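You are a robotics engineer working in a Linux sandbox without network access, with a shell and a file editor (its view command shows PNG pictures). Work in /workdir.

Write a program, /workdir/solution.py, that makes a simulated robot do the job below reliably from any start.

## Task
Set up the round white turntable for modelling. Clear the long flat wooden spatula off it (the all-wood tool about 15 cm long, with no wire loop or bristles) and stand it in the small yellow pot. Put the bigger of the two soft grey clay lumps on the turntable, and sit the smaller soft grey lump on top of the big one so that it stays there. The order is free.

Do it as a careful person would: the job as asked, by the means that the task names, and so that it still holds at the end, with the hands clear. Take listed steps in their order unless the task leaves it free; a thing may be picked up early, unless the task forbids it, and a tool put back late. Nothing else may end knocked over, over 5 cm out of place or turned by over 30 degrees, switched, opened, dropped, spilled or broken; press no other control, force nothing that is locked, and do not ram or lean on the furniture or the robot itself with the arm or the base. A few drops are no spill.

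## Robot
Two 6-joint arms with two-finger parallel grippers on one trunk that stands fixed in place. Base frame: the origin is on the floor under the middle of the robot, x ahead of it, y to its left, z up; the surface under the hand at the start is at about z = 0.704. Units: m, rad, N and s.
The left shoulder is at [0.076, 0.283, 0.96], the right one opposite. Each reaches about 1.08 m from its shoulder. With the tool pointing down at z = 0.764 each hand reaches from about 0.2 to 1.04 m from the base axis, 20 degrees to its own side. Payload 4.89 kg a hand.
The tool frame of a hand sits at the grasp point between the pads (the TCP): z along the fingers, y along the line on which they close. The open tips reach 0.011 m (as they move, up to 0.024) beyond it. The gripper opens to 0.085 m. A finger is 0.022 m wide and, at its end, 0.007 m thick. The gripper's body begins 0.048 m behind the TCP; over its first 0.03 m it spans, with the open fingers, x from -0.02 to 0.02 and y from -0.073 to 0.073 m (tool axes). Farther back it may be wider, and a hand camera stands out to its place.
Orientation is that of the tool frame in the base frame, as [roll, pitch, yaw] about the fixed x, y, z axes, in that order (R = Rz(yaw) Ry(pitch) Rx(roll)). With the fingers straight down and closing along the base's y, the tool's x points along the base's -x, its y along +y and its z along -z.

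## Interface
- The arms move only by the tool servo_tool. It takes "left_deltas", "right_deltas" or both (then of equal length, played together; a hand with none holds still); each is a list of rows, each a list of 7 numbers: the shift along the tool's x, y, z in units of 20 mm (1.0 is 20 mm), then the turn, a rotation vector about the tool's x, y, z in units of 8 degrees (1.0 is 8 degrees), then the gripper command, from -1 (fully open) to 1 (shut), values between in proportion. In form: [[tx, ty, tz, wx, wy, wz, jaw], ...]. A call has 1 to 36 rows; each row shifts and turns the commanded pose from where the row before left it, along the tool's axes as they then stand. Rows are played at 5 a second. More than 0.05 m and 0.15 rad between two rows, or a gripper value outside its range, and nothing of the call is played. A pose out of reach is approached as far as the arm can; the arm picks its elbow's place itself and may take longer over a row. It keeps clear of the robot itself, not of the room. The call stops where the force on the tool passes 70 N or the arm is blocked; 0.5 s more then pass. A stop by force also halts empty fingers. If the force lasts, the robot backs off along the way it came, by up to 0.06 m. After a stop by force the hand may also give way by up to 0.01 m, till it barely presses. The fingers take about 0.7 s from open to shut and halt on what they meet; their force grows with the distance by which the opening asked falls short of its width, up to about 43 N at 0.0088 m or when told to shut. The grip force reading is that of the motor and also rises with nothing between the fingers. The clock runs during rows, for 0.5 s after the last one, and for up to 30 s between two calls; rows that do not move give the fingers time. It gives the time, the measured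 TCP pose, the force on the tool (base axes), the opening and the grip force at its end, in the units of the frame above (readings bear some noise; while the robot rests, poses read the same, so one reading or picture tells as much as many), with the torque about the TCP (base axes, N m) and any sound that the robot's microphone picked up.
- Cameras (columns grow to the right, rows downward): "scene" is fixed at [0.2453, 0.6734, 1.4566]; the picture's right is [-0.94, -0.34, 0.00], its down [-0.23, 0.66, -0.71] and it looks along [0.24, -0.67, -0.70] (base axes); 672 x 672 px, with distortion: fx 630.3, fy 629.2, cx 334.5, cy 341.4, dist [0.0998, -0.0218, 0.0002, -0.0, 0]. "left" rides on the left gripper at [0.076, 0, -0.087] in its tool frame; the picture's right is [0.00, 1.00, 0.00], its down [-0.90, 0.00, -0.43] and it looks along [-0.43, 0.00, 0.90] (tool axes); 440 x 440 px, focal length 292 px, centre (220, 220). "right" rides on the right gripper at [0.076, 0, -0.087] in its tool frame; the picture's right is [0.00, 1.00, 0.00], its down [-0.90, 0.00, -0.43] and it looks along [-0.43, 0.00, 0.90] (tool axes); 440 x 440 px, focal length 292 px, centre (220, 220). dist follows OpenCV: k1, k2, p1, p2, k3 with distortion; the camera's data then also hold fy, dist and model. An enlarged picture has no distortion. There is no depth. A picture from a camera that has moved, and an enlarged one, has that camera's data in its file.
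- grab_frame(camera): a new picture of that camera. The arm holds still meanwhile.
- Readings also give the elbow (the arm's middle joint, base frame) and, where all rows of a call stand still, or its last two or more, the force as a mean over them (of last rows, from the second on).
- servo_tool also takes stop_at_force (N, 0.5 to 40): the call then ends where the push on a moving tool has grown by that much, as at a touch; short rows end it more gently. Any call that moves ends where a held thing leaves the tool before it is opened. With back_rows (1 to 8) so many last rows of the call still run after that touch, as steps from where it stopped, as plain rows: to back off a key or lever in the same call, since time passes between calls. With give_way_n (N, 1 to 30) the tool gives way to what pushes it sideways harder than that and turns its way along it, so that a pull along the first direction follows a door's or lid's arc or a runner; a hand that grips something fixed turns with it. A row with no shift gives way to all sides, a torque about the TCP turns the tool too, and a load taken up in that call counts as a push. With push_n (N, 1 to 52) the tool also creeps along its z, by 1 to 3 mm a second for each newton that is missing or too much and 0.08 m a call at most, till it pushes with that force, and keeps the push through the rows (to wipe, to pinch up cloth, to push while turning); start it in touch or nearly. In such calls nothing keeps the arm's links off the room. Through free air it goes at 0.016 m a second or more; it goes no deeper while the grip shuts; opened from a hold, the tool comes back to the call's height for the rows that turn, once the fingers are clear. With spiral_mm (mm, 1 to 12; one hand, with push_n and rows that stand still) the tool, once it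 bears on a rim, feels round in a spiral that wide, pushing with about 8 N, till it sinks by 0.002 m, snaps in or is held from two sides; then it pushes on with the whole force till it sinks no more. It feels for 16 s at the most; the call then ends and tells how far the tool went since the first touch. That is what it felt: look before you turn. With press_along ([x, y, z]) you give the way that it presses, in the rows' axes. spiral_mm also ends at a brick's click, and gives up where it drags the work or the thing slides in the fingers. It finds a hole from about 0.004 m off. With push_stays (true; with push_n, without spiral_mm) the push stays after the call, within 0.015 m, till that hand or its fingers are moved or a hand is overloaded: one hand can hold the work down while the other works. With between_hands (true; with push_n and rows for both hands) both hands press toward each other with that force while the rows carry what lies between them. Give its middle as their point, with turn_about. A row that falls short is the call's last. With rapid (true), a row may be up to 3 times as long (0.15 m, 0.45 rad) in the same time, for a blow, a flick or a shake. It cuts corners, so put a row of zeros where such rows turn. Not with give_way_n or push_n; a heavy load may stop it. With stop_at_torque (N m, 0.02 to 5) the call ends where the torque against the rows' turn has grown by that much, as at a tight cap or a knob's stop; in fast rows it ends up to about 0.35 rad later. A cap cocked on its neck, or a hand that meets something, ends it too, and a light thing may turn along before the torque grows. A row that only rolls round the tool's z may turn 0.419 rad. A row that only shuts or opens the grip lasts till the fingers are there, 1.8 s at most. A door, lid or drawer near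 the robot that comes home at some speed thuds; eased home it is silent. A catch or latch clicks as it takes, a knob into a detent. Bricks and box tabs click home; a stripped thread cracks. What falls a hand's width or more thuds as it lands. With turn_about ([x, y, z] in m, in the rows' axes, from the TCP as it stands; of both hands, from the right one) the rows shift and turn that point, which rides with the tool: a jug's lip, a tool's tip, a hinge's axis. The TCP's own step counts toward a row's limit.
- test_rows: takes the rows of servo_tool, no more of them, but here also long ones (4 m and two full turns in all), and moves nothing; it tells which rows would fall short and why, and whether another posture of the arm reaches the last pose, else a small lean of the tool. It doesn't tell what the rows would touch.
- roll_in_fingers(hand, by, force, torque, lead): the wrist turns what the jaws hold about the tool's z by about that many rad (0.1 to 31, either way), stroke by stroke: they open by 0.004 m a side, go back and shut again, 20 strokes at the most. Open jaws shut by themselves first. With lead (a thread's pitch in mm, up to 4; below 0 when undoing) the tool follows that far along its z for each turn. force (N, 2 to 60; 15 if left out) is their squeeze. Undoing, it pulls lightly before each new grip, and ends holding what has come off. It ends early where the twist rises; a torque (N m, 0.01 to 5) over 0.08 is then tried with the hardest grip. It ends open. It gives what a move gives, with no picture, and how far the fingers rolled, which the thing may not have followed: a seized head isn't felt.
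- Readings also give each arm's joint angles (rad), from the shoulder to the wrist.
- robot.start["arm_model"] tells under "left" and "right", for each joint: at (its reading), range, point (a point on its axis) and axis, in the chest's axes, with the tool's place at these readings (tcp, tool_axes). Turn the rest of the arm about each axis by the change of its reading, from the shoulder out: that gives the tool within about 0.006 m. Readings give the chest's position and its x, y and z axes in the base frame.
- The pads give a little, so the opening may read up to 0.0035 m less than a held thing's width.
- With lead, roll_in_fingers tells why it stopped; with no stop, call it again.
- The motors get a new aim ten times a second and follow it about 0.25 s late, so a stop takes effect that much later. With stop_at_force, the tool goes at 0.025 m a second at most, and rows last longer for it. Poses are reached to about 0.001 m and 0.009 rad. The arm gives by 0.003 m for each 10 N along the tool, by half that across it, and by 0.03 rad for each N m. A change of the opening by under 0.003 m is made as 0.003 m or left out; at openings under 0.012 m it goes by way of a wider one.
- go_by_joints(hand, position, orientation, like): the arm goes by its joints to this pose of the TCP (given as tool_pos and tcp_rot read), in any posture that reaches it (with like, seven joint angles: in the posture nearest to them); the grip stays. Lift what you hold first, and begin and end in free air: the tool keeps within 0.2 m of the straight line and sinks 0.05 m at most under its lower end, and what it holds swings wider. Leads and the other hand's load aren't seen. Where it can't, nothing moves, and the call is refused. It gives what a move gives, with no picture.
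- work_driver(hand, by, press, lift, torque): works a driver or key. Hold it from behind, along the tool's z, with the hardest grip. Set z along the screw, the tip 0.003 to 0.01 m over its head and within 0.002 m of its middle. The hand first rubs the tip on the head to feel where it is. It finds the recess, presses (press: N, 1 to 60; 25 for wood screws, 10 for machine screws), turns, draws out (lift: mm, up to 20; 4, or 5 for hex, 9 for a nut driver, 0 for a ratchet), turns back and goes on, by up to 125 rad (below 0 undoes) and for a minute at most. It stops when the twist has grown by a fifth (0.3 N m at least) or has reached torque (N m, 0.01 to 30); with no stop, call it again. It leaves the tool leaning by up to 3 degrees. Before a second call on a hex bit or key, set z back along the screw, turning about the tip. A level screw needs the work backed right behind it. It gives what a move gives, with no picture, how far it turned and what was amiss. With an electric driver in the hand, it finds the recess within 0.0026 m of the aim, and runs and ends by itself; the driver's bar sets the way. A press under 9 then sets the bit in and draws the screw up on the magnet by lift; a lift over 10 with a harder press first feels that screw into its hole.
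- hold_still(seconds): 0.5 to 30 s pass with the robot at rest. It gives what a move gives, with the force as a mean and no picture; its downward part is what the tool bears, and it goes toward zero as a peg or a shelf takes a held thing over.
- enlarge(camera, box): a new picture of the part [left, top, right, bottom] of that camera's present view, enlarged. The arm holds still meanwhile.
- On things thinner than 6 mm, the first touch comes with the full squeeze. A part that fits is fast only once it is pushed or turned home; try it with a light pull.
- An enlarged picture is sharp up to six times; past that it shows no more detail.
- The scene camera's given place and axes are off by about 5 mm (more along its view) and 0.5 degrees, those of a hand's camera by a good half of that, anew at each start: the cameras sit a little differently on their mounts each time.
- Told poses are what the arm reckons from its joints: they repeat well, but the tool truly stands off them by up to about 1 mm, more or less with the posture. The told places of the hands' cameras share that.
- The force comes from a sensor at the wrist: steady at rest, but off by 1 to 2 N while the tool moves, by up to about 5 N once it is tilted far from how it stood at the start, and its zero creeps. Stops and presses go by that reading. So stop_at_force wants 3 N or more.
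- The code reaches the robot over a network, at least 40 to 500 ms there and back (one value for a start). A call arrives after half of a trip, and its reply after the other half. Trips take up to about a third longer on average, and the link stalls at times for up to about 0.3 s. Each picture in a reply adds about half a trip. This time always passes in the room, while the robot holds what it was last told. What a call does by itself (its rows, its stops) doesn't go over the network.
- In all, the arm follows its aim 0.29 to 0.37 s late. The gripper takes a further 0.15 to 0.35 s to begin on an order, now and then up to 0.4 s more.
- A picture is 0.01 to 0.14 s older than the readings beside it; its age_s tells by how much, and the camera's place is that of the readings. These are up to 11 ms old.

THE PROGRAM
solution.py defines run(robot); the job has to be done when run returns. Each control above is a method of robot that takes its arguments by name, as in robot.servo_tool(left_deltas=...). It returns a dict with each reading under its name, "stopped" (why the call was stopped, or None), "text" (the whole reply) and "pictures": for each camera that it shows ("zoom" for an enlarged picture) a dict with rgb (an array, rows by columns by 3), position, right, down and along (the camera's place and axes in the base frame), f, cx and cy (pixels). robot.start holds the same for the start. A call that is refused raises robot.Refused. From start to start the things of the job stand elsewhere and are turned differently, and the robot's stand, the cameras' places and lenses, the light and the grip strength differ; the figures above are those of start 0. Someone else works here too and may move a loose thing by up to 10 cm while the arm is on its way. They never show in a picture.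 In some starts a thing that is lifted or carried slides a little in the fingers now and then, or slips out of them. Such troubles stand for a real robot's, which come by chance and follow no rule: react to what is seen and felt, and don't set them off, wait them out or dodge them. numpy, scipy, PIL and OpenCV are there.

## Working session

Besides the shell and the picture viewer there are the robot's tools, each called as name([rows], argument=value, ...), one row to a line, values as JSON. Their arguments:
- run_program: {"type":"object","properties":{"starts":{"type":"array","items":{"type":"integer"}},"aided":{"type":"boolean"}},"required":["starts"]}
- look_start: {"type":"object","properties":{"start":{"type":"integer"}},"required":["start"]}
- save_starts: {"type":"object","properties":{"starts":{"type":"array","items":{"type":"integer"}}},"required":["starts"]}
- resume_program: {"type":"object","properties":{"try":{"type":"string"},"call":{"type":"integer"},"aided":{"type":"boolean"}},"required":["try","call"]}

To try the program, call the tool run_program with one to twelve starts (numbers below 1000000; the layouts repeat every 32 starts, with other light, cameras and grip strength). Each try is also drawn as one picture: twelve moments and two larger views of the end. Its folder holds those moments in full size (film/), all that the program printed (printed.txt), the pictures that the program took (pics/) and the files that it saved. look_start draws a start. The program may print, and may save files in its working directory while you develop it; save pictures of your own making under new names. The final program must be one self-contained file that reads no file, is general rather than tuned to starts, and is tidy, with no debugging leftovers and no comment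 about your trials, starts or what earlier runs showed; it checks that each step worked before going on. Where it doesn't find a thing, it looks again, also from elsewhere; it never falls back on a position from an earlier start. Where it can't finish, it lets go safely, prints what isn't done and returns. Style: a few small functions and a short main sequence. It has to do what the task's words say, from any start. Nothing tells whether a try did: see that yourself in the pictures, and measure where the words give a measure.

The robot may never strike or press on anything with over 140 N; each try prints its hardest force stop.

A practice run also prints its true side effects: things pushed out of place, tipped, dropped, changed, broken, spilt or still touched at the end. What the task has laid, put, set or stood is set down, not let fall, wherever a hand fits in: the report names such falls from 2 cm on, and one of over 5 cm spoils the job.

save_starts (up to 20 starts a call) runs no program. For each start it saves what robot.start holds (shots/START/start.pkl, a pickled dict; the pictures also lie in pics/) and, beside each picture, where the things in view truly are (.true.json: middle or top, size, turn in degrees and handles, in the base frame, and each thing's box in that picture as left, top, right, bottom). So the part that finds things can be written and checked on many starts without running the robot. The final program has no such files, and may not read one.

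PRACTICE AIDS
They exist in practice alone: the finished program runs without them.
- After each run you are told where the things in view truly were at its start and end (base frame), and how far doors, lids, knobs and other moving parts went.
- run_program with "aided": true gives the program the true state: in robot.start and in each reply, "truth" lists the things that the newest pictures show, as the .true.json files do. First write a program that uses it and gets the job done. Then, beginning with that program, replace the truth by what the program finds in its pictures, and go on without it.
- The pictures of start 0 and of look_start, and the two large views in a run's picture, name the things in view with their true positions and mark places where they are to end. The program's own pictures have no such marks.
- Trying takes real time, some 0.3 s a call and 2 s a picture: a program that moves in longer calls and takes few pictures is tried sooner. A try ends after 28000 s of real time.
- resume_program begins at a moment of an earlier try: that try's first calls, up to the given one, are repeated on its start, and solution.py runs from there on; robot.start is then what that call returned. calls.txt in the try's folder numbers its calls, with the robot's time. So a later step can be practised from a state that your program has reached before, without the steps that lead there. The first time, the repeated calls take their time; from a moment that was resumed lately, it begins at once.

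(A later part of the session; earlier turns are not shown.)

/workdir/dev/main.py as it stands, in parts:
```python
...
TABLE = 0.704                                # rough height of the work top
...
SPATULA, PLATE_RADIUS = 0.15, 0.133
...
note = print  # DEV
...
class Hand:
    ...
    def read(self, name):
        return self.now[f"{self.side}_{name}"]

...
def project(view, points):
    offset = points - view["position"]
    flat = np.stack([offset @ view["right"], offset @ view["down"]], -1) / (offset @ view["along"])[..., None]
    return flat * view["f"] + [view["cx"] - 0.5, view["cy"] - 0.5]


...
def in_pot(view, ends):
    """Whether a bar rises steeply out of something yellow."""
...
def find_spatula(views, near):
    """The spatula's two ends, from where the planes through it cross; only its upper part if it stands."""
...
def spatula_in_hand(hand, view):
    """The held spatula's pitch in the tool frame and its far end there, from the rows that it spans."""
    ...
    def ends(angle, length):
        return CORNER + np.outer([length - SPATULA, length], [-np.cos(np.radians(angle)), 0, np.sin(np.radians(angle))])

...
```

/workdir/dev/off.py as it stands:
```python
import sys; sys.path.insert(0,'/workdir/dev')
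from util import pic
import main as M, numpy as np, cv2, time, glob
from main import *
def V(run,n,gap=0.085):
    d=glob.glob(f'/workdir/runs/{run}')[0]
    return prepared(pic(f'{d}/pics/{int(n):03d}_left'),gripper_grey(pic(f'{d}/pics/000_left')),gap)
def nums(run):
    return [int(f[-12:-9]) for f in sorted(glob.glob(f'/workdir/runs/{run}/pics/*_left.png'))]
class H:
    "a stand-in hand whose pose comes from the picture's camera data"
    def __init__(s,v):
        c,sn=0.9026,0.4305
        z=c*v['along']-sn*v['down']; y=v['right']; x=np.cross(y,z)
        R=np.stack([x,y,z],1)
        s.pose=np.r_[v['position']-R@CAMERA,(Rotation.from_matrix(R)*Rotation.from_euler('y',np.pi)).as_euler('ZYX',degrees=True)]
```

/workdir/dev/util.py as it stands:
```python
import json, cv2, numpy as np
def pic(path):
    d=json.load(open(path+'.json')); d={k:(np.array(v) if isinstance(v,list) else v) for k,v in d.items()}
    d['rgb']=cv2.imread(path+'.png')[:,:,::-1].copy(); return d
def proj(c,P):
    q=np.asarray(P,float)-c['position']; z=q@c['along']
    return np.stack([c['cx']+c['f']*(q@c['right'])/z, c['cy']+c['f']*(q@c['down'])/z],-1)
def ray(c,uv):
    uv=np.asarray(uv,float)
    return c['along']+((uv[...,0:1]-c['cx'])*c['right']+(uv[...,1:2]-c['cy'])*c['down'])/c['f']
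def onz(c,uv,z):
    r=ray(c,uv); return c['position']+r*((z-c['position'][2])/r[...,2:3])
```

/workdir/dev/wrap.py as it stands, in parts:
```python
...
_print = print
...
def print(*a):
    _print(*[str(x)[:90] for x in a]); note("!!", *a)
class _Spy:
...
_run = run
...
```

View /workdir/dev/v.png

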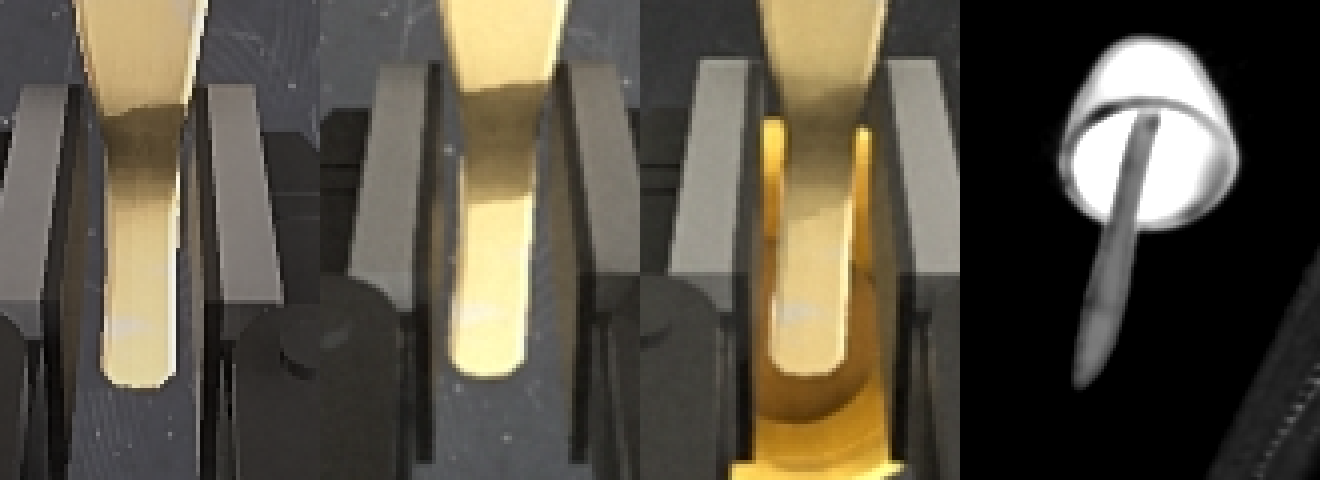

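```bash
cd /workdir && cat > dev/ed.py <<'E'
class Ed:
    def __init__(s,p='/workdir/dev/main.py'): s.p=p; s.s=open(p).read()
    def rep(s,a,b):
        assert s.s.count(a)==1,(s.s.count(a),a); s.s=s.s.replace(a,b)
    def between(s,a,b,new):
        i=s.s.index(a); j=s.s.index(b,i) if b else len(s.s); s.s=s.s[:i]+new+s.s[j:]
    def save(s): open(s.p,'w').write(s.s)
E
cd dev; python3 - <<'E'
from ed import Ed
e=Ed()
e.rep('''    return dict(view, light=rgb.mean(2), glare=rgb[..., 0] > 245, warmth=red - blue, redness=red - green,
                free=free.astype(np.float32))''','''    return dict(view, light=rgb.mean(2), warmth=red - blue, redness=red - green, free=free.astype(np.float32))''')
e.rep('''pose, warmth, glare = hand.pose, view["warmth"][:, 200:241], view["glare"][:, 200:241]''','''pose, warmth, light = hand.pose, view["warmth"][:, 200:241], view["light"][:, 200:241]''')
e.rep('''    own = np.percentile(warmth[pinch_row - 40:pinch_row].max(1), 50)
    wood = ((warmth > 0.6 * own) | (glare & (warmth > 0.1))) & (warmth < own + 0.4)
''','''    own = np.median(warmth[pinch_row - 40:pinch_row].max(1))
    wood = (warmth > np.interp(light, [90, 250], [0.75 * own, 0.1])) & (warmth < own + 0.4)  # highlights are pale
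''')
e.rep('view["warmth"] > 0.9, iterations=3)','view["warmth"] > 0.9, iterations=6)')
e.between('''        if (0.005 < width * depths''','''    if found:
        best''','''        misses = np.max([abs(project(view, ends) - match).max(1) for view, match in matches], axis=0)
        if 0.005 < width * depths.mean() / middle["f"] < 0.018 and TABLE - 0.02 < ends[:, 2].min() < TABLE + 0.12:
            if misses[ends[:, 2].argmax()] < 12 and in_pot(middle, ends):
                return {"at": ends.mean(0), "ends": ends, "stands": True}
            if misses.max() < 12 and abs(norm(ends[1] - ends[0]) - SPATULA) < 0.014:
                found.append(ends)
''')
e.save()
E
cat > t2.py <<'E'
from off import *
pot=np.array([0.495,-0.29,0.704])
for run,n,g in (('011_start3',79,0),('011_start3',84,0),('011_start3',81,0),('011_start18',55,0),('011_start18',57,0),('011_start18',138,0),('011_start18',140,0)):
    v=V(run,n,g); spatula_in_hand(H(v),v)
for ns in ((69,71,73),(152,154,156),(122,124,127),(80,82,85),(88,90,93),(113,115,118)):
    s=find_spatula([V('011_start18',n) for n in ns],pot); print(ns,s and (s['ends'].round(3).tolist(),s['stands']))
for run,ns in (('011_start3',(40,42,45)),('011_start3',(62,64,66)),('011_start8',(39,41,44)),('011_start8',(63,65,67)),('011_start18',(38,40,42)),('011_start18',(97,99,102)),('011_start18',(105,107,110))):
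    s=find_spatula([V(run,n) for n in ns],np.array([.828,.047,.78])); print(ns,s and (s['ends'].round(3).tolist(),s['stands']))
E
python3 t2.py; cd ..; cat dev/main.py dev/wrap.py > solution.py; python3 -m pyflakes dev/main.py
```

```text
in hand [142 326] [25.452  0.093] [ 0.   0.   0.1 -0.3] 0.45
in hand [142 325] [25.806  0.093] [ 0.   0.   0.2 -0.4] 0.44
in hand [142 310] [31.267  0.089] [ 0.1  0.2  1.3 -1.3] 0.44
in hand [131 323] [25.857  0.089] [ 0.1  0.1  0.2 -1.1] 0.41
in hand [131 332] [22.589  0.092] [ 0.  -0.  -0.5 -0.7] 0.49
in hand [191 344] [22.673  0.115] [-0.3 -0.2 -0.5  3.9] 0.46
in hand [190 345] [22.276  0.114] [-0.3 -0.2 -0.5  3.9] 0.5
(69, 71, 73) ([[0.491, -0.316, 0.768], [0.482, -0.365, 0.824]], True)
(152, 154, 156) ([[0.492, -0.315, 0.767], [0.482, -0.361, 0.824]], True)
(122, 124, 127) None
(80, 82, 85) ([[0.492, -0.322, 0.771], [0.482, -0.36, 0.823]], True)
(88, 90, 93) None
(113, 115, 118) None
(40, 42, 45) ([[0.78, 0.062, 0.782], [0.918, 0.005, 0.78]], False)
(62, 64, 66) ([[0.795, 0.134, 0.781], [0.916, 0.05, 0.782]], False)
(39, 41, 44) ([[0.934, 0.039, 0.779], [0.82, -0.051, 0.776]], False)
(63, 65, 67) ([[0.917, 0.037, 0.779], [0.819, -0.076, 0.77]], False)
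(38, 40, 42) ([[0.898, 0.183, 0.778], [0.894, 0.033, 0.784]], False)
(97, 99, 102) None
(105, 107, 110) None
python3.13: No module named pyflakes
```

run_program(starts=[1,3,4,8,9,11,14,18,19,21], aided=true)

```text
start 1: the program crashed; ended at 9 s after 4 calls; force stops 0; side effects: none; picture: runs/014_start1/film.png
truly, at the start (base frame, m): wooden modelling spatula middle [0.848, 0.193, 0.783], turned -173.0 degrees; pinch pot top [0.445, -0.19, 0.709], turned -90.0 degrees; big clay lump middle [0.444, 0.047, 0.715]; middle of the turntable top [0.778, 0.147, 0.78], turned -90.0 degrees; small clay lump middle [0.475, -0.071, 0.714]; dark purple paint cap middle [0.735, -0.28, 0.845], turned -90.0 degrees; frosted can cap middle [0.794, -0.346, 0.901], turned -90.0 degrees; neon pink paint cap middle [0.791, -0.246, 0.858], turned -90.0 degrees; varnish spray button middle [0.794, -0.346, 0.902], slid to -0.0 (shut 0.0, open 0.003); neon yellow paint cap middle [0.672, -0.367, 0.854], turned -90.0 degrees; glue cap middle [0.748, -0.218, 0.825], turned -90.0 degrees; blue paint tube middle [0.64, -0.306, 0.813], turned -98.0 degrees; dark purple paint bottle middle [0.735, -0.28, 0.794], turned -90.0 degrees; fixative spray button middle [0.712, -0.444, 0.902], slid to -0.0 (shut 0.0, open 0.003); neon pink paint bottle middle [0.791, -0.246, 0.801], turned -90.0 degrees; lime pencil middle [0.715, -0.16, 0.803], turned 0.0 degrees
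truly, at the end (base frame, m): wooden modelling spatula middle [0.848, 0.193, 0.783], turned -173.0 degrees; pinch pot top [0.445, -0.19, 0.709], turned -90.0 degrees; big clay lump middle [0.444, 0.047, 0.715]; middle of the turntable top [0.778, 0.147, 0.78], turned -90.0 degrees; small clay lump middle [0.475, -0.071, 0.714]; yellow pinch pot middle [0.445, -0.19, 0.734], turned -90.0 degrees; blue paint tube middle [0.64, -0.306, 0.813], turned -98.0 degrees; lime pencil middle [0.715, -0.16, 0.803], turned 0.0 degrees; white tissue ball middle [0.645, -0.242, 0.77], turned -90.0 degrees; crimson paint cap middle [0.64, -0.443, 0.894], turned -90.0 degrees; dark purple paint cap middle [0.735, -0.28, 0.845], turned -90.0 degrees; glue cap middle [0.748, -0.218, 0.825], turned -90.0 degrees; neon yellow paint cap middle [0.672, -0.367, 0.854], turned -90.0 degrees; black pastel box middle [0.698, -0.213, 0.77], turned -78.0 degrees; brown jar lid middle [0.584, -0.643, 0.772], turned -90.0 degrees; neon pink paint cap middle [0.791, -0.246, 0.858], turned -90.0 degrees
truly, parts that move: varnish spray button slides from 0 (shut) to 3 (open) mm: -0 at the start, -0 to -0 on the way, -0 at the end; fixative spray button slides from 0 (shut) to 3 (open) mm: -0 at the start, -0 to -0 on the way, -0 at the end
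Traceback (most recent call last):
  File "solution.py", line 727, in run
    _run(_Spy(robot))
    ~~~~^^^^^^^^^^^^^
  File "solution.py", line 689, in run
    if not achieve(hand, known, "bearings", get_bearings):
           ~~~~~~~^^^^^^^^^^^^^^^^^^^^^^^^^^^^^^^^^^^^^^^
  File "solution.py", line 676, in achieve
    if step(hand, known):
       ~~~~^^^^^^^^^^^^^
  File "solution.py", line 436, in get_bearings
    at = search(hand, known, "big lump", big_lump)["at"]
         ~~~~~~^^^^^^^^^^^^^^^^^^^^^^^^^^^^^^^^^^^
  File "solution.py", line 421, in search
    thing = finder(hand.scan(spot, 0.43, count=count), spot)
                   ~~~~~~~~~^^^^^^^^^^^^^^^^^^^^^^^^^
  File "solution.py", line 171, in scan
    views.append(self.look())
                 ~~~~~~~~~^^
  File "solution.py", line 155, in look
    view = dict(self.robot.grab_frame(camera=self.side)["pictures"][self.side])
                ~~~~~~~~~~~~~~~~~~~~~^^^^^^^^^^^^^^^^^^
  File "solution.py", line 716, in call
    note(f"    #{self._n} t{r['clock']} picture")
                            ~^^^^^^^^^
KeyError: 'clock'

start 3: the program crashed; ended at 8 s after 4 calls; force stops 0; side effects: none; picture: runs/014_start3/film.png
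truly, at the start (base frame, m): wooden modelling spatula middle [0.847, 0.036, 0.783], turned -23.0 degrees; pinch pot top [0.495, -0.29, 0.709], turned -90.0 degrees; big clay lump middle [0.494, -0.053, 0.715]; middle of the turntable top [0.828, 0.047, 0.78], turned -90.0 degrees; small clay lump middle [0.525, -0.171, 0.714]; dark purple paint cap middle [0.785, -0.38, 0.845], turned -90.0 degrees; neon yellow paint cap middle [0.722, -0.467, 0.854], turned -90.0 degrees; blue paint tube middle [0.69, -0.406, 0.813], turned -98.0 degrees; glue cap middle [0.798, -0.318, 0.825], turned -90.0 degrees; neon pink paint cap middle [0.841, -0.346, 0.858], turned -90.0 degrees; lime pencil middle [0.765, -0.26, 0.803], turned 0.0 degrees; white tissue ball middle [0.695, -0.342, 0.77], turned -90.0 degrees; frosted can cap middle [0.844, -0.446, 0.901], turned -90.0 degrees; black pastel box middle [0.748, -0.313, 0.77], turned -78.0 degrees; varnish spray button middle [0.844, -0.446, 0.902], slid to -0.0 (shut 0.0, open 0.003); dry clay scrap middle [0.775, 0.255, 0.772], turned -115.0 degrees
truly, at the end (base frame, m): wooden modelling spatula middle [0.847, 0.036, 0.783], turned -23.0 degrees; pinch pot top [0.495, -0.29, 0.709], turned -90.0 degrees; big clay lump middle [0.494, -0.053, 0.715]; middle of the turntable top [0.828, 0.047, 0.78], turned -90.0 degrees; small clay lump middle [0.525, -0.171, 0.714]; crimson paint cap middle [0.69, -0.543, 0.894], turned -90.0 degrees; yellow pinch pot middle [0.495, -0.29, 0.734], turned -90.0 degrees; lime pencil middle [0.765, -0.26, 0.803], turned 0.0 degrees; fixative spray button middle [0.762, -0.544, 0.902], slid to -0.0 (shut 0.0, open 0.003); crimson paint bottle middle [0.69, -0.543, 0.821], turned -90.0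 degrees; white tissue ball middle [0.695, -0.342, 0.77], turned -90.0 degrees; brown jar lid middle [0.634, -0.743, 0.772], turned -90.0 degrees; blue paint tube middle [0.69, -0.406, 0.813], turned -98.0 degrees; neon yellow paint cap middle [0.722, -0.467, 0.854], turned -90.0 degrees; glue cap middle [0.798, -0.318, 0.825], turned -90.0 degrees; black pastel box middle [0.748, -0.313, 0.77], turned -78.0 degrees
truly, parts that move: varnish spray button slides from 0 (shut) to 3 (open) mm: -0 at the start, -0 to -0 on the way, -0 at the end; turntable plate turns from 0 (shut) to 360 (open) degrees: -0 at the start, -0 to -0 on the way, -0 at the end; fixative spray button slides from 0 (shut) to 3 (open) mm: -0 at the start, -0 to -0 on the way, -0 at the end
Traceback (most recent call last):
  File "solution.py", line 727, in run
    _run(_Spy(robot))
    ~~~~^^^^^^^^^^^^^
  File "solution.py", line 689, in run
    if not achieve(hand, known, "bearings", get_bearings):
           ~~~~~~~^^^^^^^^^^^^^^^^^^^^^^^^^^^^^^^^^^^^^^^
  File "solution.py", line 676, in achieve
    if step(hand, known):
       ~~~~^^^^^^^^^^^^^
  File "solution.py", line 436, in get_bearings
    at = search(hand, known, "big lump", big_lump)["at"]
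         ~~~~~~^^^^^^^^^^^^^^^^^^^^^^^^^^^^^^^^^^^
  File "solution.py", line 421, in search
    thing = finder(hand.scan(spot, 0.43, count=count), spot)
                   ~~~~~~~~~^^^^^^^^^^^^^^^^^^^^^^^^^
  File "solution.py", line 171, in scan
    views.append(self.look())
                 ~~~~~~~~~^^
  File "solution.py", line 155, in look
    view = dict(self.robot.grab_frame(camera=self.side)["pictures"][self.side])
                ~~~~~~~~~~~~~~~~~~~~~^^^^^^^^^^^^^^^^^^
  File "solution.py", line 716, in call
    note(f"    #{self._n} t{r['clock']} picture")
                            ~^^^^^^^^^
KeyError: 'clock'

start 4: the program crashed; ended at 9 s after 4 calls; force stops 0; side effects: none; picture: runs/014_start4/film.png
truly, at the start (base frame, m): wooden modelling spatula middle [0.79, 0.123, 0.783], turned 50.0 degrees; pinch pot top [0.495, -0.19, 0.709], turned -90.0 degrees; big clay lump middle [0.494, 0.047, 0.715]; middle of the turntable top [0.828, 0.147, 0.78], turned -90.0 degrees; small clay lump middle [0.525, -0.071, 0.714]; blue paint tube middle [0.69, -0.306, 0.813], turned -98.0 degrees; neon yellow paint cap middle [0.722, -0.367, 0.854], turned -90.0 degrees; white tissue ball middle [0.695, -0.242, 0.77], turned -90.0 degrees; dark purple paint cap middle [0.785, -0.28, 0.845], turned -90.0 degrees; dry clay scrap middle [0.775, 0.355, 0.772], turned -115.0 degrees; dry clay scrap middle [0.789, 0.352, 0.778], turned -14.0 degrees; dry clay scrap middle [0.76, 0.373, 0.773], turned -155.0 degrees; dry clay scrap middle [0.76, 0.391, 0.777], turned 135.0 degrees; flat wooden stick middle [0.801, 0.379, 0.788], turned 22.0 degrees; dry clay scrap middle [0.768, 0.365, 0.762], turned -148.0 degrees; dry clay scrap middle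 [0.802, 0.353, 0.771], turned -58.0 degrees
truly, at the end (base frame, m): wooden modelling spatula middle [0.79, 0.123, 0.783], turned 50.0 degrees; pinch pot top [0.495, -0.19, 0.709], turned -90.0 degrees; big clay lump middle [0.494, 0.047, 0.715]; middle of the turntable top [0.828, 0.147, 0.78], turned -90.0 degrees; small clay lump middle [0.525, -0.071, 0.714]; yellow pinch pot middle [0.495, -0.19, 0.734], turned -90.0 degrees; blue paint tube middle [0.69, -0.306, 0.813], turned -98.0 degrees; white tissue ball middle [0.695, -0.242, 0.77], turned -90.0 degrees; lime pencil middle [0.765, -0.16, 0.803], turned 0.0 degrees; neon yellow paint cap middle [0.722, -0.367, 0.854], turned -90.0 degrees; crimson paint cap middle [0.69, -0.443, 0.894], turned -90.0 degrees; dark purple paint cap middle [0.785, -0.28, 0.845], turned -90.0 degrees; glue cap middle [0.798, -0.218, 0.825], turned -90.0 degrees; black pastel box middle [0.748, -0.213, 0.77], turned -78.0 degrees; brown jar lid middle [0.634, -0.643, 0.772], turned -90.0 degrees; blue tube's cap middle [0.69, -0.306, 0.752], turned -98.0 degrees
Traceback (most recent call last):
  File "solution.py", line 727, in run
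    _run(_Spy(robot))
    ~~~~^^^^^^^^^^^^^
  File "solution.py", line 689, in run
    if not achieve(hand, known, "bearings", get_bearings):
           ~~~~~~~^^^^^^^^^^^^^^^^^^^^^^^^^^^^^^^^^^^^^^^
  File "solution.py", line 676, in achieve
    if step(hand, known):
       ~~~~^^^^^^^^^^^^^
  File "solution.py", line 436, in get_bearings
    at = search(hand, known, "big lump", big_lump)["at"]
         ~~~~~~^^^^^^^^^^^^^^^^^^^^^^^^^^^^^^^^^^^
  File "solution.py", line 421, in search
    thing = finder(hand.scan(spot, 0.43, count=count), spot)
                   ~~~~~~~~~^^^^^^^^^^^^^^^^^^^^^^^^^
  File "solution.py", line 171, in scan
    views.append(self.look())
                 ~~~~~~~~~^^
  File "solution.py", line 155, in look
    view = dict(self.robot.grab_frame(camera=self.side)["pictures"][self.side])
                ~~~~~~~~~~~~~~~~~~~~~^^^^^^^^^^^^^^^^^^
  File "solution.py", line 716, in call
    note(f"    #{self._n} t{r['clock']} picture")
                            ~^^^^^^^^^
KeyError: 'clock'

start 8: the program crashed; ended at 7 s after 4 calls; force stops 0; side effects: none; picture: runs/014_start8/film.png
truly, at the start (base frame, m): wooden modelling spatula middle [0.878, -0.008, 0.783], turned 37.0 degrees; pinch pot top [0.495, -0.29, 0.709], turned -90.0 degrees; big clay lump middle [0.494, -0.053, 0.715]; middle of the turntable top [0.828, 0.047, 0.78], turned -90.0 degrees; small clay lump middle [0.525, -0.171, 0.714]; yellow pinch pot middle [0.495, -0.29, 0.734], turned -90.0 degrees; blue paint tube middle [0.69, -0.406, 0.813], turned -98.0 degrees; white tissue ball middle [0.695, -0.342, 0.77], turned -90.0 degrees; lime pencil middle [0.765, -0.26, 0.803], turned 0.0 degrees; black pastel box middle [0.748, -0.313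, 0.77], turned -78.0 degrees; dark purple paint cap middle [0.785, -0.38, 0.845], turned -90.0 degrees; glue cap middle [0.798, -0.318, 0.825], turned -90.0 degrees; neon yellow paint cap middle [0.722, -0.467, 0.854], turned -90.0 degrees; blue tube's cap middle [0.69, -0.406, 0.752], turned -98.0 degrees; small glue bottle middle [0.798, -0.318, 0.782], turned -90.0 degrees; dark purple paint bottle middle [0.785, -0.38, 0.794], turned -90.0 degrees
truly, at the end (base frame, m): wooden modelling spatula middle [0.878, -0.008, 0.783], turned 37.0 degrees; pinch pot top [0.495, -0.29, 0.709], turned -90.0 degrees; big clay lump middle [0.494, -0.053, 0.715]; middle of the turntable top [0.828, 0.047, 0.78], turned -90.0 degrees; small clay lump middle [0.525, -0.171, 0.714]; crimson paint cap middle [0.69, -0.543, 0.894], turned -90.0 degrees; yellow pinch pot middle [0.495, -0.29, 0.734], turned -90.0 degrees; lime pencil middle [0.765, -0.26, 0.803], turned 0.0 degrees; fixative spray button middle [0.762, -0.544, 0.902], slid to -0.0 (shut 0.0, open 0.003); crimson paint bottle middle [0.69, -0.543, 0.821], turned -90.0 degrees; white tissue ball middle [0.695, -0.342, 0.77], turned -90.0 degrees; brown jar lid middle [0.634, -0.743, 0.772], turned -90.0 degrees; neon yellow paint cap middle [0.722, -0.467, 0.854], turned -90.0 degrees; blue paint tube middle [0.69, -0.406, 0.813], turned -98.0 degrees; glue cap middle [0.798, -0.318, 0.825], turned -90.0 degrees; black pastel box middle [0.748, -0.313, 0.77], turned -78.0 degrees
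truly, parts that move: turntable plate turns from 0 (shut) to 360 (open) degrees: -0 at the start, -0 to -0 on the way, -0 at the end; fixative spray button slides from 0 (shut) to 3 (open) mm: -0 at the start, -0 to -0 on the way, -0 at the end
Traceback (most recent call last):
  File "solution.py", line 727, in run
    _run(_Spy(robot))
    ~~~~^^^^^^^^^^^^^
  File "solution.py", line 689, in run
    if not achieve(hand, known, "bearings", get_bearings):
           ~~~~~~~^^^^^^^^^^^^^^^^^^^^^^^^^^^^^^^^^^^^^^^
  File "solution.py", line 676, in achieve
    if step(hand, known):
       ~~~~^^^^^^^^^^^^^
  File "solution.py", line 436, in get_bearings
    at = search(hand, known, "big lump", big_lump)["at"]
         ~~~~~~^^^^^^^^^^^^^^^^^^^^^^^^^^^^^^^^^^^
  File "solution.py", line 421, in search
    thing = finder(hand.scan(spot, 0.43, count=count), spot)
                   ~~~~~~~~~^^^^^^^^^^^^^^^^^^^^^^^^^
  File "solution.py", line 171, in scan
    views.append(self.look())
                 ~~~~~~~~~^^
  File "solution.py", line 155, in look
    view = dict(self.robot.grab_frame(camera=self.side)["pictures"][self.side])
                ~~~~~~~~~~~~~~~~~~~~~^^^^^^^^^^^^^^^^^^
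  File "solution.py", line 716, in call
    note(f"    #{self._n} t{r['clock']} picture")
                            ~^^^^^^^^^
KeyError: 'clock'

start 9: the program crashed; ended at 8 s after 4 calls; force stops 0; side effects: none; picture: runs/014_start9/film.png
truly, at the start (base frame, m): wooden modelling spatula middle [0.825, 0.152, 0.783], turned -57.0 degrees; pinch pot top [0.445, -0.19, 0.709], turned -90.0 degrees; big clay lump middle [0.444, 0.047, 0.715]; middle of the turntable top [0.778, 0.147, 0.78], turned -90.0 degrees; small clay lump middle [0.475, -0.071, 0.714]; dark purple paint cap middle [0.735, -0.28, 0.845], turned -90.0 degrees; neon pink paint cap middle [0.791, -0.246, 0.858], turned -90.0 degrees; frosted can cap middle [0.794, -0.346, 0.901], turned -90.0 degrees; glue cap middle [0.748, -0.218, 0.825], turned -90.0 degrees; neon yellow paint cap middle [0.672, -0.367, 0.854], turned -90.0 degrees; blue paint tube middle [0.64, -0.306, 0.813], turned -98.0 degrees; dry clay scrap middle [0.71, 0.391, 0.777], turned 135.0 degrees; dark purple paint bottle middle [0.735, -0.28, 0.794], turned -90.0 degrees; flat wooden stick middle [0.751, 0.379, 0.788], turned 22.0 degrees; dry clay scrap middle [0.71, 0.373, 0.773], turned -155.0 degrees; lime pencil middle [0.715, -0.16, 0.803], turned 0.0 degrees
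truly, at the end (base frame, m): wooden modelling spatula middle [0.825, 0.152, 0.783], turned -57.0 degrees; pinch pot top [0.445, -0.19, 0.709], turned -90.0 degrees; big clay lump middle [0.444, 0.047, 0.715]; middle of the turntable top [0.778, 0.147, 0.78], turned -90.0 degrees; small clay lump middle [0.475, -0.071, 0.714]; yellow pinch pot middle [0.445, -0.19, 0.734], turned -90.0 degrees; blue paint tube middle [0.64, -0.306, 0.813], turned -98.0 degrees; lime pencil middle [0.715, -0.16, 0.803], turned 0.0 degrees; white tissue ball middle [0.645, -0.242, 0.77], turned -90.0 degrees; crimson paint cap middle [0.64, -0.443, 0.894], turned -90.0 degrees; dark purple paint cap middle [0.735, -0.28, 0.845], turned -90.0 degrees; glue cap middle [0.748, -0.218, 0.825], turned -90.0 degrees; neon yellow paint cap middle [0.672, -0.367, 0.854], turned -90.0 degrees; black pastel box middle [0.698, -0.213, 0.77], turned -78.0 degrees; brown jar lid middle [0.584, -0.643, 0.772], turned -90.0 degrees; neon pink paint cap middle [0.791, -0.246, 0.858], turned -90.0 degrees
Traceback (most recent call last):
  File "solution.py", line 727, in run
    _run(_Spy(robot))
    ~~~~^^^^^^^^^^^^^
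  File "solution.py", line 689, in run
    if not achieve(hand, known, "bearings", get_bearings):
           ~~~~~~~^^^^^^^^^^^^^^^^^^^^^^^^^^^^^^^^^^^^^^^
  File "solution.py", line 676, in achieve
    if step(hand, known):
       ~~~~^^^^^^^^^^^^^
  File "solution.py", line 436, in get_bearings
    at = search(hand, known, "big lump", big_lump)["at"]
         ~~~~~~^^^^^^^^^^^^^^^^^^^^^^^^^^^^^^^^^^^
  File "solution.py", line 421, in search
    thing = finder(hand.scan(spot, 0.43, count=count), spot)
                   ~~~~~~~~~^^^^^^^^^^^^^^^^^^^^^^^^^
  File "solution.py", line 171, in scan
    views.append(self.look())
                 ~~~~~~~~~^^
  File "solution.py", line 155, in look
    view = dict(self.robot.grab_frame(camera=self.side)["pictures"][self.side])
                ~~~~~~~~~~~~~~~~~~~~~^^^^^^^^^^^^^^^^^^
  File "solution.py", line 716, in call
    note(f"    #{self._n} t{r['clock']} picture")
                            ~^^^^^^^^^
KeyError: 'clock'

start 11: the program crashed; ended at 6 s after 4 calls; force stops 0; side effects: none; picture: runs/014_start11/film.png
truly, at the start (base frame, m): wooden modelling spatula middle [0.748, 0.111, 0.783], turned 173.0 degrees; pinch pot top [0.395, -0.24, 0.709], turned -90.0 degrees; big clay lump middle [0.394, -0.003, 0.715]; middle of the turntable top [0.728, 0.097, 0.78], turned -90.0 degrees; small clay lump middle [0.425, -0.121, 0.714]; frosted can cap middle [0.744, -0.396, 0.901], turned -90.0 degrees; varnish spray button middle [0.744, -0.396, 0.902], slid to -0.0 (shut 0.0, open 0.003); fixative spray button middle [0.662, -0.494, 0.902], slid to -0.0 (shut 0.0, open 0.003); neon yellow paint cap middle [0.622, -0.417, 0.854], turned -90.0 degrees; crimson paint cap middle [0.59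, -0.493, 0.894], turned -90.0 degrees; dark purple paint cap middle [0.685, -0.33, 0.845], turned -90.0 degrees; neon pink paint cap middle [0.741, -0.296, 0.858], turned -90.0 degrees; gloss varnish spray middle [0.744, -0.396, 0.814], turned -90.0 degrees; fixative spray middle [0.662, -0.494, 0.814], turned -98.0 degrees; neon yellow paint bottle middle [0.622, -0.417, 0.8], turned -90.0 degrees; blue paint tube middle [0.59, -0.356, 0.813], turned -98.0 degrees
truly, at the end (base frame, m): wooden modelling spatula middle [0.748, 0.111, 0.783], turned 173.0 degrees; pinch pot top [0.395, -0.24, 0.709], turned -90.0 degrees; big clay lump middle [0.394, -0.003, 0.715]; middle of the turntable top [0.728, 0.097, 0.78], turned -90.0 degrees; small clay lump middle [0.425, -0.121, 0.714]; crimson paint cap middle [0.59, -0.493, 0.894], turned -90.0 degrees; lime pencil middle [0.665, -0.21, 0.803], turned 0.0 degrees; glue cap middle [0.698, -0.268, 0.825], turned -90.0 degrees; fixative spray button middle [0.662, -0.494, 0.902], slid to -0.0 (shut 0.0, open 0.003); dark purple paint cap middle [0.685, -0.33, 0.845], turned -90.0 degrees; yellow pinch pot middle [0.395, -0.24, 0.734], turned -90.0 degrees; white tissue ball middle [0.595, -0.292, 0.77], turned -90.0 degrees; blue paint tube middle [0.59, -0.356, 0.813], turned -98.0 degrees; black pastel box middle [0.648, -0.263, 0.77], turned -78.0 degrees; neon pink paint cap middle [0.741, -0.296, 0.858], turned -90.0 degrees; brown jar lid middle [0.534, -0.693, 0.772], turned -90.0 degrees
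truly, parts that move: varnish spray button slides from 0 (shut) to 3 (open) mm: -0 at the start, -0 to -0 on the way, -0 at the end; fixative spray button slides from 0 (shut) to 3 (open) mm: -0 at the start, -0 to -0 on the way, -0 at the end
Traceback (most recent call last):
  File "solution.py", line 727, in run
    _run(_Spy(robot))
    ~~~~^^^^^^^^^^^^^
  File "solution.py", line 689, in run
    if not achieve(hand, known, "bearings", get_bearings):
           ~~~~~~~^^^^^^^^^^^^^^^^^^^^^^^^^^^^^^^^^^^^^^^
  File "solution.py", line 676, in achieve
    if step(hand, known):
       ~~~~^^^^^^^^^^^^^
  File "solution.py", line 436, in get_bearings
    at = search(hand, known, "big lump", big_lump)["at"]
         ~~~~~~^^^^^^^^^^^^^^^^^^^^^^^^^^^^^^^^^^^
  File "solution.py", line 421, in search
    thing = finder(hand.scan(spot, 0.43, count=count), spot)
                   ~~~~~~~~~^^^^^^^^^^^^^^^^^^^^^^^^^
  File "solution.py", line 171, in scan
    views.append(self.look())
                 ~~~~~~~~~^^
  File "solution.py", line 155, in look
    view = dict(self.robot.grab_frame(camera=self.side)["pictures"][self.side])
                ~~~~~~~~~~~~~~~~~~~~~^^^^^^^^^^^^^^^^^^
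  File "solution.py", line 716, in call
    note(f"    #{self._n} t{r['clock']} picture")
                            ~^^^^^^^^^
KeyError: 'clock'

start 14: the program crashed; ended at 8 s after 4 calls; force stops 0; side effects: none; picture: runs/014_start14/film.png
truly, at the start (base frame, m): wooden modelling spatula middle [0.897, 0.055, 0.783], turned -138.0 degrees; pinch pot top [0.495, -0.24, 0.709], turned -90.0 degrees; big clay lump middle [0.494, -0.003, 0.715]; middle of the turntable top [0.828, 0.097, 0.78], turned -90.0 degrees; small clay lump middle [0.525, -0.121, 0.714]; neon yellow paint cap middle [0.722, -0.417, 0.854], turned -90.0 degrees; crimson paint cap middle [0.69, -0.493, 0.894], turned -90.0 degrees; fixative spray button middle [0.762, -0.494, 0.902], slid to -0.0 (shut 0.0, open 0.003); dark purple paint cap middle [0.785, -0.33, 0.845], turned -90.0 degrees; frosted can cap middle [0.844, -0.396, 0.901], turned -90.0 degrees; varnish spray button middle [0.844, -0.396, 0.902], slid to -0.0 (shut 0.0, open 0.003); blue paint tube middle [0.69, -0.356, 0.813], turned -98.0 degrees; neon pink paint cap middle [0.841, -0.296, 0.858], turned -90.0 degrees; neon yellow paint bottle middle [0.722, -0.417, 0.8], turned -90.0 degrees; glue cap middle [0.798, -0.268, 0.825], turned -90.0 degrees; crimson paint bottle middle [0.69, -0.493, 0.821], turned -90.0 degrees
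truly, at the end (base frame, m): wooden modelling spatula middle [0.897, 0.055, 0.783], turned -138.0 degrees; pinch pot top [0.495, -0.24, 0.709], turned -90.0 degrees; big clay lump middle [0.494, -0.003, 0.715]; middle of the turntable top [0.828, 0.097, 0.78], turned -90.0 degrees; small clay lump middle [0.525, -0.121, 0.714]; yellow pinch pot middle [0.495, -0.24, 0.734], turned -90.0 degrees; crimson paint cap middle [0.69, -0.493, 0.894], turned -90.0 degrees; lime pencil middle [0.765, -0.21, 0.803], turned 0.0 degrees; white tissue ball middle [0.695, -0.292, 0.77], turned -90.0 degrees; blue paint tube middle [0.69, -0.356, 0.813], turned -98.0 degrees; brown jar lid middle [0.634, -0.693, 0.772], turned -90.0 degrees; glue cap middle [0.798, -0.268, 0.825], turned -90.0 degrees; black pastel box middle [0.748, -0.263, 0.77], turned -78.0 degrees; dark purple paint cap middle [0.785, -0.33, 0.845], turned -90.0 degrees; neon yellow paint cap middle [0.722, -0.417, 0.854], turned -90.0 degrees; fixative spray button middle [0.762, -0.494, 0.902], slid to -0.0 (shut 0.0, open 0.003)
truly, parts that move: fixative spray button slides from 0 (shut) to 3 (open) mm: -0 at the start, -0 to -0 on the way, -0 at the end; varnish spray button slides from 0 (shut) to 3 (open) mm: -0 at the start, -0 to -0 on the way, -0 at the end; turntable plate turns from 0 (shut) to 360 (open) degrees: -0 at the start, -0 to -0 on the way, -0 at the end
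Traceback (most recent call last):
  File "solution.py", line 727, in run
    _run(_Spy(robot))
    ~~~~^^^^^^^^^^^^^
  File "solution.py", line 689, in run
    if not achieve(hand, known, "bearings", get_bearings):
           ~~~~~~~^^^^^^^^^^^^^^^^^^^^^^^^^^^^^^^^^^^^^^^
  File "solution.py", line 676, in achieve
    if step(hand, known):
       ~~~~^^^^^^^^^^^^^
  File "solution.py", line 436, in get_bearings
    at = search(hand, known, "big lump", big_lump)["at"]
         ~~~~~~^^^^^^^^^^^^^^^^^^^^^^^^^^^^^^^^^^^
  File "solution.py", line 421, in search
    thing = finder(hand.scan(spot, 0.43, count=count), spot)
                   ~~~~~~~~~^^^^^^^^^^^^^^^^^^^^^^^^^
  File "solution.py", line 171, in scan
    views.append(self.look())
                 ~~~~~~~~~^^
  File "solution.py", line 155, in look
    view = dict(self.robot.grab_frame(camera=self.side)["pictures"][self.side])
                ~~~~~~~~~~~~~~~~~~~~~^^^^^^^^^^^^^^^^^^
  File "solution.py", line 716, in call
    note(f"    #{self._n} t{r['clock']} picture")
                            ~^^^^^^^^^
KeyError: 'clock'

start 18: the program crashed; ended at 6 s after 4 calls; force stops 0; side effects: none; picture: runs/014_start18/film.png
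truly, at the start (base frame, m): wooden modelling spatula middle [0.895, 0.108, 0.783], turned -92.0 degrees; pinch pot top [0.495, -0.29, 0.709], turned -90.0 degrees; big clay lump middle [0.494, -0.053, 0.715]; middle of the turntable top [0.828, 0.047, 0.78], turned -90.0 degrees; small clay lump middle [0.525, -0.171, 0.714]; yellow pinch pot middle [0.495, -0.29, 0.734], turned -90.0 degrees; blue paint tube middle [0.69, -0.406, 0.813], turned -98.0 degrees; white tissue ball middle [0.695, -0.342, 0.77], turned -90.0 degrees; neon yellow paint cap middle [0.722, -0.467, 0.854], turned -90.0 degrees; dark purple paint cap middle [0.785, -0.38, 0.845], turned -90.0 degrees; crimson paint cap middle [0.69, -0.543, 0.894], turned -90.0 degrees; blue tube's cap middle [0.69, -0.406, 0.752], turned -98.0 degrees; lime pencil middle [0.765, -0.26, 0.803], turned 0.0 degrees; black pastel box middle [0.748, -0.313, 0.77], turned -78.0 degrees; glue cap middle [0.798, -0.318, 0.825], turned -90.0 degrees; neon yellow paint bottle middle [0.722, -0.467, 0.8], turned -90.0 degrees
truly, at the end (base frame, m): wooden modelling spatula middle [0.895, 0.108, 0.783], turned -92.0 degrees; pinch pot top [0.495, -0.29, 0.709], turned -90.0 degrees; big clay lump middle [0.494, -0.053, 0.715]; middle of the turntable top [0.828, 0.047, 0.78], turned -90.0 degrees; small clay lump middle [0.525, -0.171, 0.714]; crimson paint cap middle [0.69, -0.543, 0.894], turned -90.0 degrees; yellow pinch pot middle [0.495, -0.29, 0.734], turned -90.0 degrees; lime pencil middle [0.765, -0.26, 0.803], turned 0.0 degrees; fixative spray button middle [0.762, -0.544, 0.902], slid to -0.0 (shut 0.0, open 0.003); crimson paint bottle middle [0.69, -0.543, 0.821], turned -90.0 degrees; white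 tissue ball middle [0.695, -0.342, 0.77], turned -90.0 degrees; brown jar lid middle [0.634, -0.743, 0.772], turned -90.0 degrees; blue paint tube middle [0.69, -0.406, 0.813], turned -98.0 degrees; neon yellow paint cap middle [0.722, -0.467, 0.854], turned -90.0 degrees; black pastel box middle [0.748, -0.313, 0.77], turned -78.0 degrees; glue cap middle [0.798, -0.318, 0.825], turned -90.0 degrees
truly, parts that move: fixative spray button slides from 0 (shut) to 3 (open) mm: -0 at the start, -0 to -0 on the way, -0 at the end
Traceback (most recent call last):
  File "solution.py", line 727, in run
    _run(_Spy(robot))
    ~~~~^^^^^^^^^^^^^
  File "solution.py", line 689, in run
    if not achieve(hand, known, "bearings", get_bearings):
           ~~~~~~~^^^^^^^^^^^^^^^^^^^^^^^^^^^^^^^^^^^^^^^
  File "solution.py", line 676, in achieve
    if step(hand, known):
       ~~~~^^^^^^^^^^^^^
  File "solution.py", line 436, in get_bearings
    at = search(hand, known, "big lump", big_lump)["at"]
         ~~~~~~^^^^^^^^^^^^^^^^^^^^^^^^^^^^^^^^^^^
  File "solution.py", line 421, in search
    thing = finder(hand.scan(spot, 0.43, count=count), spot)
                   ~~~~~~~~~^^^^^^^^^^^^^^^^^^^^^^^^^
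  File "solution.py", line 171, in scan
    views.append(self.look())
                 ~~~~~~~~~^^
  File "solution.py", line 155, in look
    view = dict(self.robot.grab_frame(camera=self.side)["pictures"][self.side])
                ~~~~~~~~~~~~~~~~~~~~~^^^^^^^^^^^^^^^^^^
  File "solution.py", line 716, in call
    note(f"    #{self._n} t{r['clock']} picture")
                            ~^^^^^^^^^
KeyError: 'clock'

start 19: the program crashed; ended at 7 s after 4 calls; force stops 0; side effects: none; picture: runs/014_start19/film.png
truly, at the start (base frame, m): wooden modelling spatula middle [0.83, 0.155, 0.783], turned 92.0 degrees; big clay lump middle [0.444, -0.003, 0.715]; middle of the turntable top [0.778, 0.097, 0.78], turned -90.0 degrees; small clay lump middle [0.475, -0.121, 0.714]; dark purple paint cap middle [0.735, -0.33, 0.845], turned -90.0 degrees; glue cap middle [0.748, -0.268, 0.825], turned -90.0 degrees; neon pink paint cap middle [0.791, -0.296, 0.858], turned -90.0 degrees; lime pencil middle [0.715, -0.21, 0.803], turned 0.0 degrees; frosted can cap middle [0.794, -0.396, 0.901], turned -90.0 degrees; varnish spray button middle [0.794, -0.396, 0.902], slid to -0.0 (shut 0.0, open 0.003); blue paint tube middle [0.64, -0.356, 0.813], turned -98.0 degrees; neon yellow paint cap middle [0.672, -0.417, 0.854], turned -90.0 degrees; black pastel box middle [0.698, -0.263, 0.77], turned -78.0 degrees; small glue bottle middle [0.748, -0.268, 0.782], turned -90.0 degrees; white tissue ball middle [0.645, -0.292, 0.77], turned -90.0 degrees; dark purple paint bottle middle [0.735, -0.33, 0.794], turned -90.0 degrees
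truly, at the end (base frame, m): wooden modelling spatula middle [0.83, 0.155, 0.783], turned 92.0 degrees; pinch pot top [0.445, -0.24, 0.709], turned -90.0 degrees; big clay lump middle [0.444, -0.003, 0.715]; middle of the turntable top [0.778, 0.097, 0.78], turned -90.0 degrees; small clay lump middle [0.475, -0.121, 0.714]; crimson paint cap middle [0.64, -0.493, 0.894], turned -90.0 degrees; yellow pinch pot middle [0.445, -0.24, 0.734], turned -90.0 degrees; lime pencil middle [0.715, -0.21, 0.803], turned 0.0 degrees; white tissue ball middle [0.645, -0.292, 0.77], turned -90.0 degrees; blue paint tube middle [0.64, -0.356, 0.813], turned -98.0 degrees; glue cap middle [0.748, -0.268, 0.825], turned -90.0 degrees; dark purple paint cap middle [0.735, -0.33, 0.845], turned -90.0 degrees; black pastel box middle [0.698, -0.263, 0.77], turned -78.0 degrees; brown jar lid middle [0.584, -0.693, 0.772], turned -90.0 degrees; fixative spray button middle [0.712, -0.494, 0.902], slid to -0.0 (shut 0.0, open 0.003); neon yellow paint cap middle [0.672, -0.417, 0.854], turned -90.0 degrees
truly, parts that move: varnish spray button slides from 0 (shut) to 3 (open) mm: -0 at the start, -0 to -0 on the way, -0 at the end; fixative spray button slides from 0 (shut) to 3 (open) mm: -0 at the start, -0 to -0 on the way, -0 at the end
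Traceback (most recent call last):
  File "solution.py", line 727, in run
    _run(_Spy(robot))
    ~~~~^^^^^^^^^^^^^
  File "solution.py", line 689, in run
    if not achieve(hand, known, "bearings", get_bearings):
           ~~~~~~~^^^^^^^^^^^^^^^^^^^^^^^^^^^^^^^^^^^^^^^
  File "solution.py", line 676, in achieve
    if step(hand, known):
       ~~~~^^^^^^^^^^^^^
  File "solution.py", line 436, in get_bearings
    at = search(hand, known, "big lump", big_lump)["at"]
         ~~~~~~^^^^^^^^^^^^^^^^^^^^^^^^^^^^^^^^^^^
  File "solution.py", line 421, in search
    thing = finder(hand.scan(spot, 0.43, count=count), spot)
                   ~~~~~~~~~^^^^^^^^^^^^^^^^^^^^^^^^^
  File "solution.py", line 171, in scan
    views.append(self.look())
                 ~~~~~~~~~^^
  File "solution.py", line 155, in look
    view = dict(self.robot.grab_frame(camera=self.side)["pictures"][self.side])
                ~~~~~~~~~~~~~~~~~~~~~^^^^^^^^^^^^^^^^^^
  File "solution.py", line 716, in call
    note(f"    #{self._n} t{r['clock']} picture")
                            ~^^^^^^^^^
KeyError: 'clock'

start 21: the program crashed; ended at 8 s after 4 calls; force stops 0; side effects: none; picture: runs/014_start21/film.png
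truly, at the start (base frame, m): wooden modelling spatula middle [0.704, 0.111, 0.783], turned -82.0 degrees; big clay lump middle [0.444, 0.047, 0.715]; middle of the turntable top [0.778, 0.147, 0.78], turned -90.0 degrees; small clay lump middle [0.475, -0.071, 0.714]; crimson paint cap middle [0.64, -0.443, 0.894], turned -90.0 degrees; neon yellow paint cap middle [0.672, -0.367, 0.854], turned -90.0 degrees; fixative spray button middle [0.712, -0.444, 0.902], slid to -0.0 (shut 0.0, open 0.003); frosted can cap middle [0.794, -0.346, 0.901], turned -90.0 degrees; varnish spray button middle [0.794, -0.346, 0.902], slid to -0.0 (shut 0.0, open 0.003); dark purple paint cap middle [0.735, -0.28, 0.845], turned -90.0 degrees; blue paint tube middle [0.64, -0.306, 0.813], turned -98.0 degrees; neon pink paint cap middle [0.791, -0.246, 0.858], turned -90.0 degrees; neon yellow paint bottle middle [0.672, -0.367, 0.8], turned -90.0 degrees; crimson paint bottle middle [0.64, -0.443, 0.821], turned -90.0 degrees; glue cap middle [0.748, -0.218, 0.825], turned -90.0 degrees; dry clay scrap middle [0.71, 0.391, 0.777], turned 135.0 degrees
truly, at the end (base frame, m): wooden modelling spatula middle [0.704, 0.111, 0.783], turned -82.0 degrees; pinch pot top [0.445, -0.19, 0.709], turned -90.0 degrees; big clay lump middle [0.444, 0.047, 0.715]; middle of the turntable top [0.778, 0.147, 0.78], turned -90.0 degrees; small clay lump middle [0.475, -0.071, 0.714]; yellow pinch pot middle [0.445, -0.19, 0.734], turned -90.0 degrees; blue paint tube middle [0.64, -0.306, 0.813], turned -98.0 degrees; lime pencil middle [0.715, -0.16, 0.803], turned 0.0 degrees; white tissue ball middle [0.645, -0.242, 0.77], turned -90.0 degrees; dark purple paint cap middle [0.735,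 -0.28, 0.845], turned -90.0 degrees; crimson paint cap middle [0.64, -0.443, 0.894], turned -90.0 degrees; glue cap middle [0.748, -0.218, 0.825], turned -90.0 degrees; neon yellow paint cap middle [0.672, -0.367, 0.854], turned -90.0 degrees; black pastel box middle [0.698, -0.213, 0.77], turned -78.0 degrees; neon pink paint cap middle [0.791, -0.246, 0.858], turned -90.0 degrees; brown jar lid middle [0.584, -0.643, 0.772], turned -90.0 degrees
truly, parts that move: fixative spray button slides from 0 (shut) to 3 (open) mm: -0 at the start, -0 to -0 on the way, -0 at the end; varnish spray button slides from 0 (shut) to 3 (open) mm: -0 at the start, -0 to -0 on the way, -0 at the end
Traceback (most recent call last):
  File "solution.py", line 727, in run
    _run(_Spy(robot))
    ~~~~^^^^^^^^^^^^^
  File "solution.py", line 689, in run
    if not achieve(hand, known, "bearings", get_bearings):
           ~~~~~~~^^^^^^^^^^^^^^^^^^^^^^^^^^^^^^^^^^^^^^^
  File "solution.py", line 676, in achieve
    if step(hand, known):
       ~~~~^^^^^^^^^^^^^
  File "solution.py", line 436, in get_bearings
    at = search(hand, known, "big lump", big_lump)["at"]
         ~~~~~~^^^^^^^^^^^^^^^^^^^^^^^^^^^^^^^^^^^
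  File "solution.py", line 421, in search
    thing = finder(hand.scan(spot, 0.43, count=count), spot)
                   ~~~~~~~~~^^^^^^^^^^^^^^^^^^^^^^^^^
  File "solution.py", line 171, in scan
    views.append(self.look())
                 ~~~~~~~~~^^
  File "solution.py", line 155, in look
    view = dict(self.robot.grab_frame(camera=self.side)["pictures"][self.side])
                ~~~~~~~~~~~~~~~~~~~~~^^^^^^^^^^^^^^^^^^
  File "solution.py", line 716, in call
    note(f"    #{self._n} t{r['clock']} picture")
                            ~^^^^^^^^^
KeyError: 'clock'
```

```bash
cd /workdir && sed -i "s/note(f\"    #{self._n} t{r\['clock'\]} picture\")/note(f\"    #{self._n} picture\")/" dev/wrap.py && python3 - <<'E'
s=open('/workdir/dev/wrap.py').read()
s=s.replace("    _run(_Spy(robot))\n","""    try:
        _run(_Spy(robot))
    except Exception:
        import traceback
        note(traceback.format_exc()); _print("CRASH", traceback.format_exc()[-300:])
""")
open('/workdir/dev/wrap.py','w').write(s)
E
grep -n picture dev/wrap.py; cat dev/main.py dev/wrap.py > solution.py; cat > dev/lg <<'E'
#!/bin/sh
# short log of a try
grep -v "^    #[0-9]* t[0-9]\|picture$" /workdir/runs/$1/log.txt | sed 's/TRUE wooden modelling/T/; s/TRUE/T/; s/clay //; s/np.float64//g; s/  */ /g' | cut -c1-${2:-130}
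E
chmod +x dev/lg
```

```text
21:                note(f"    #{self._n} picture")
```

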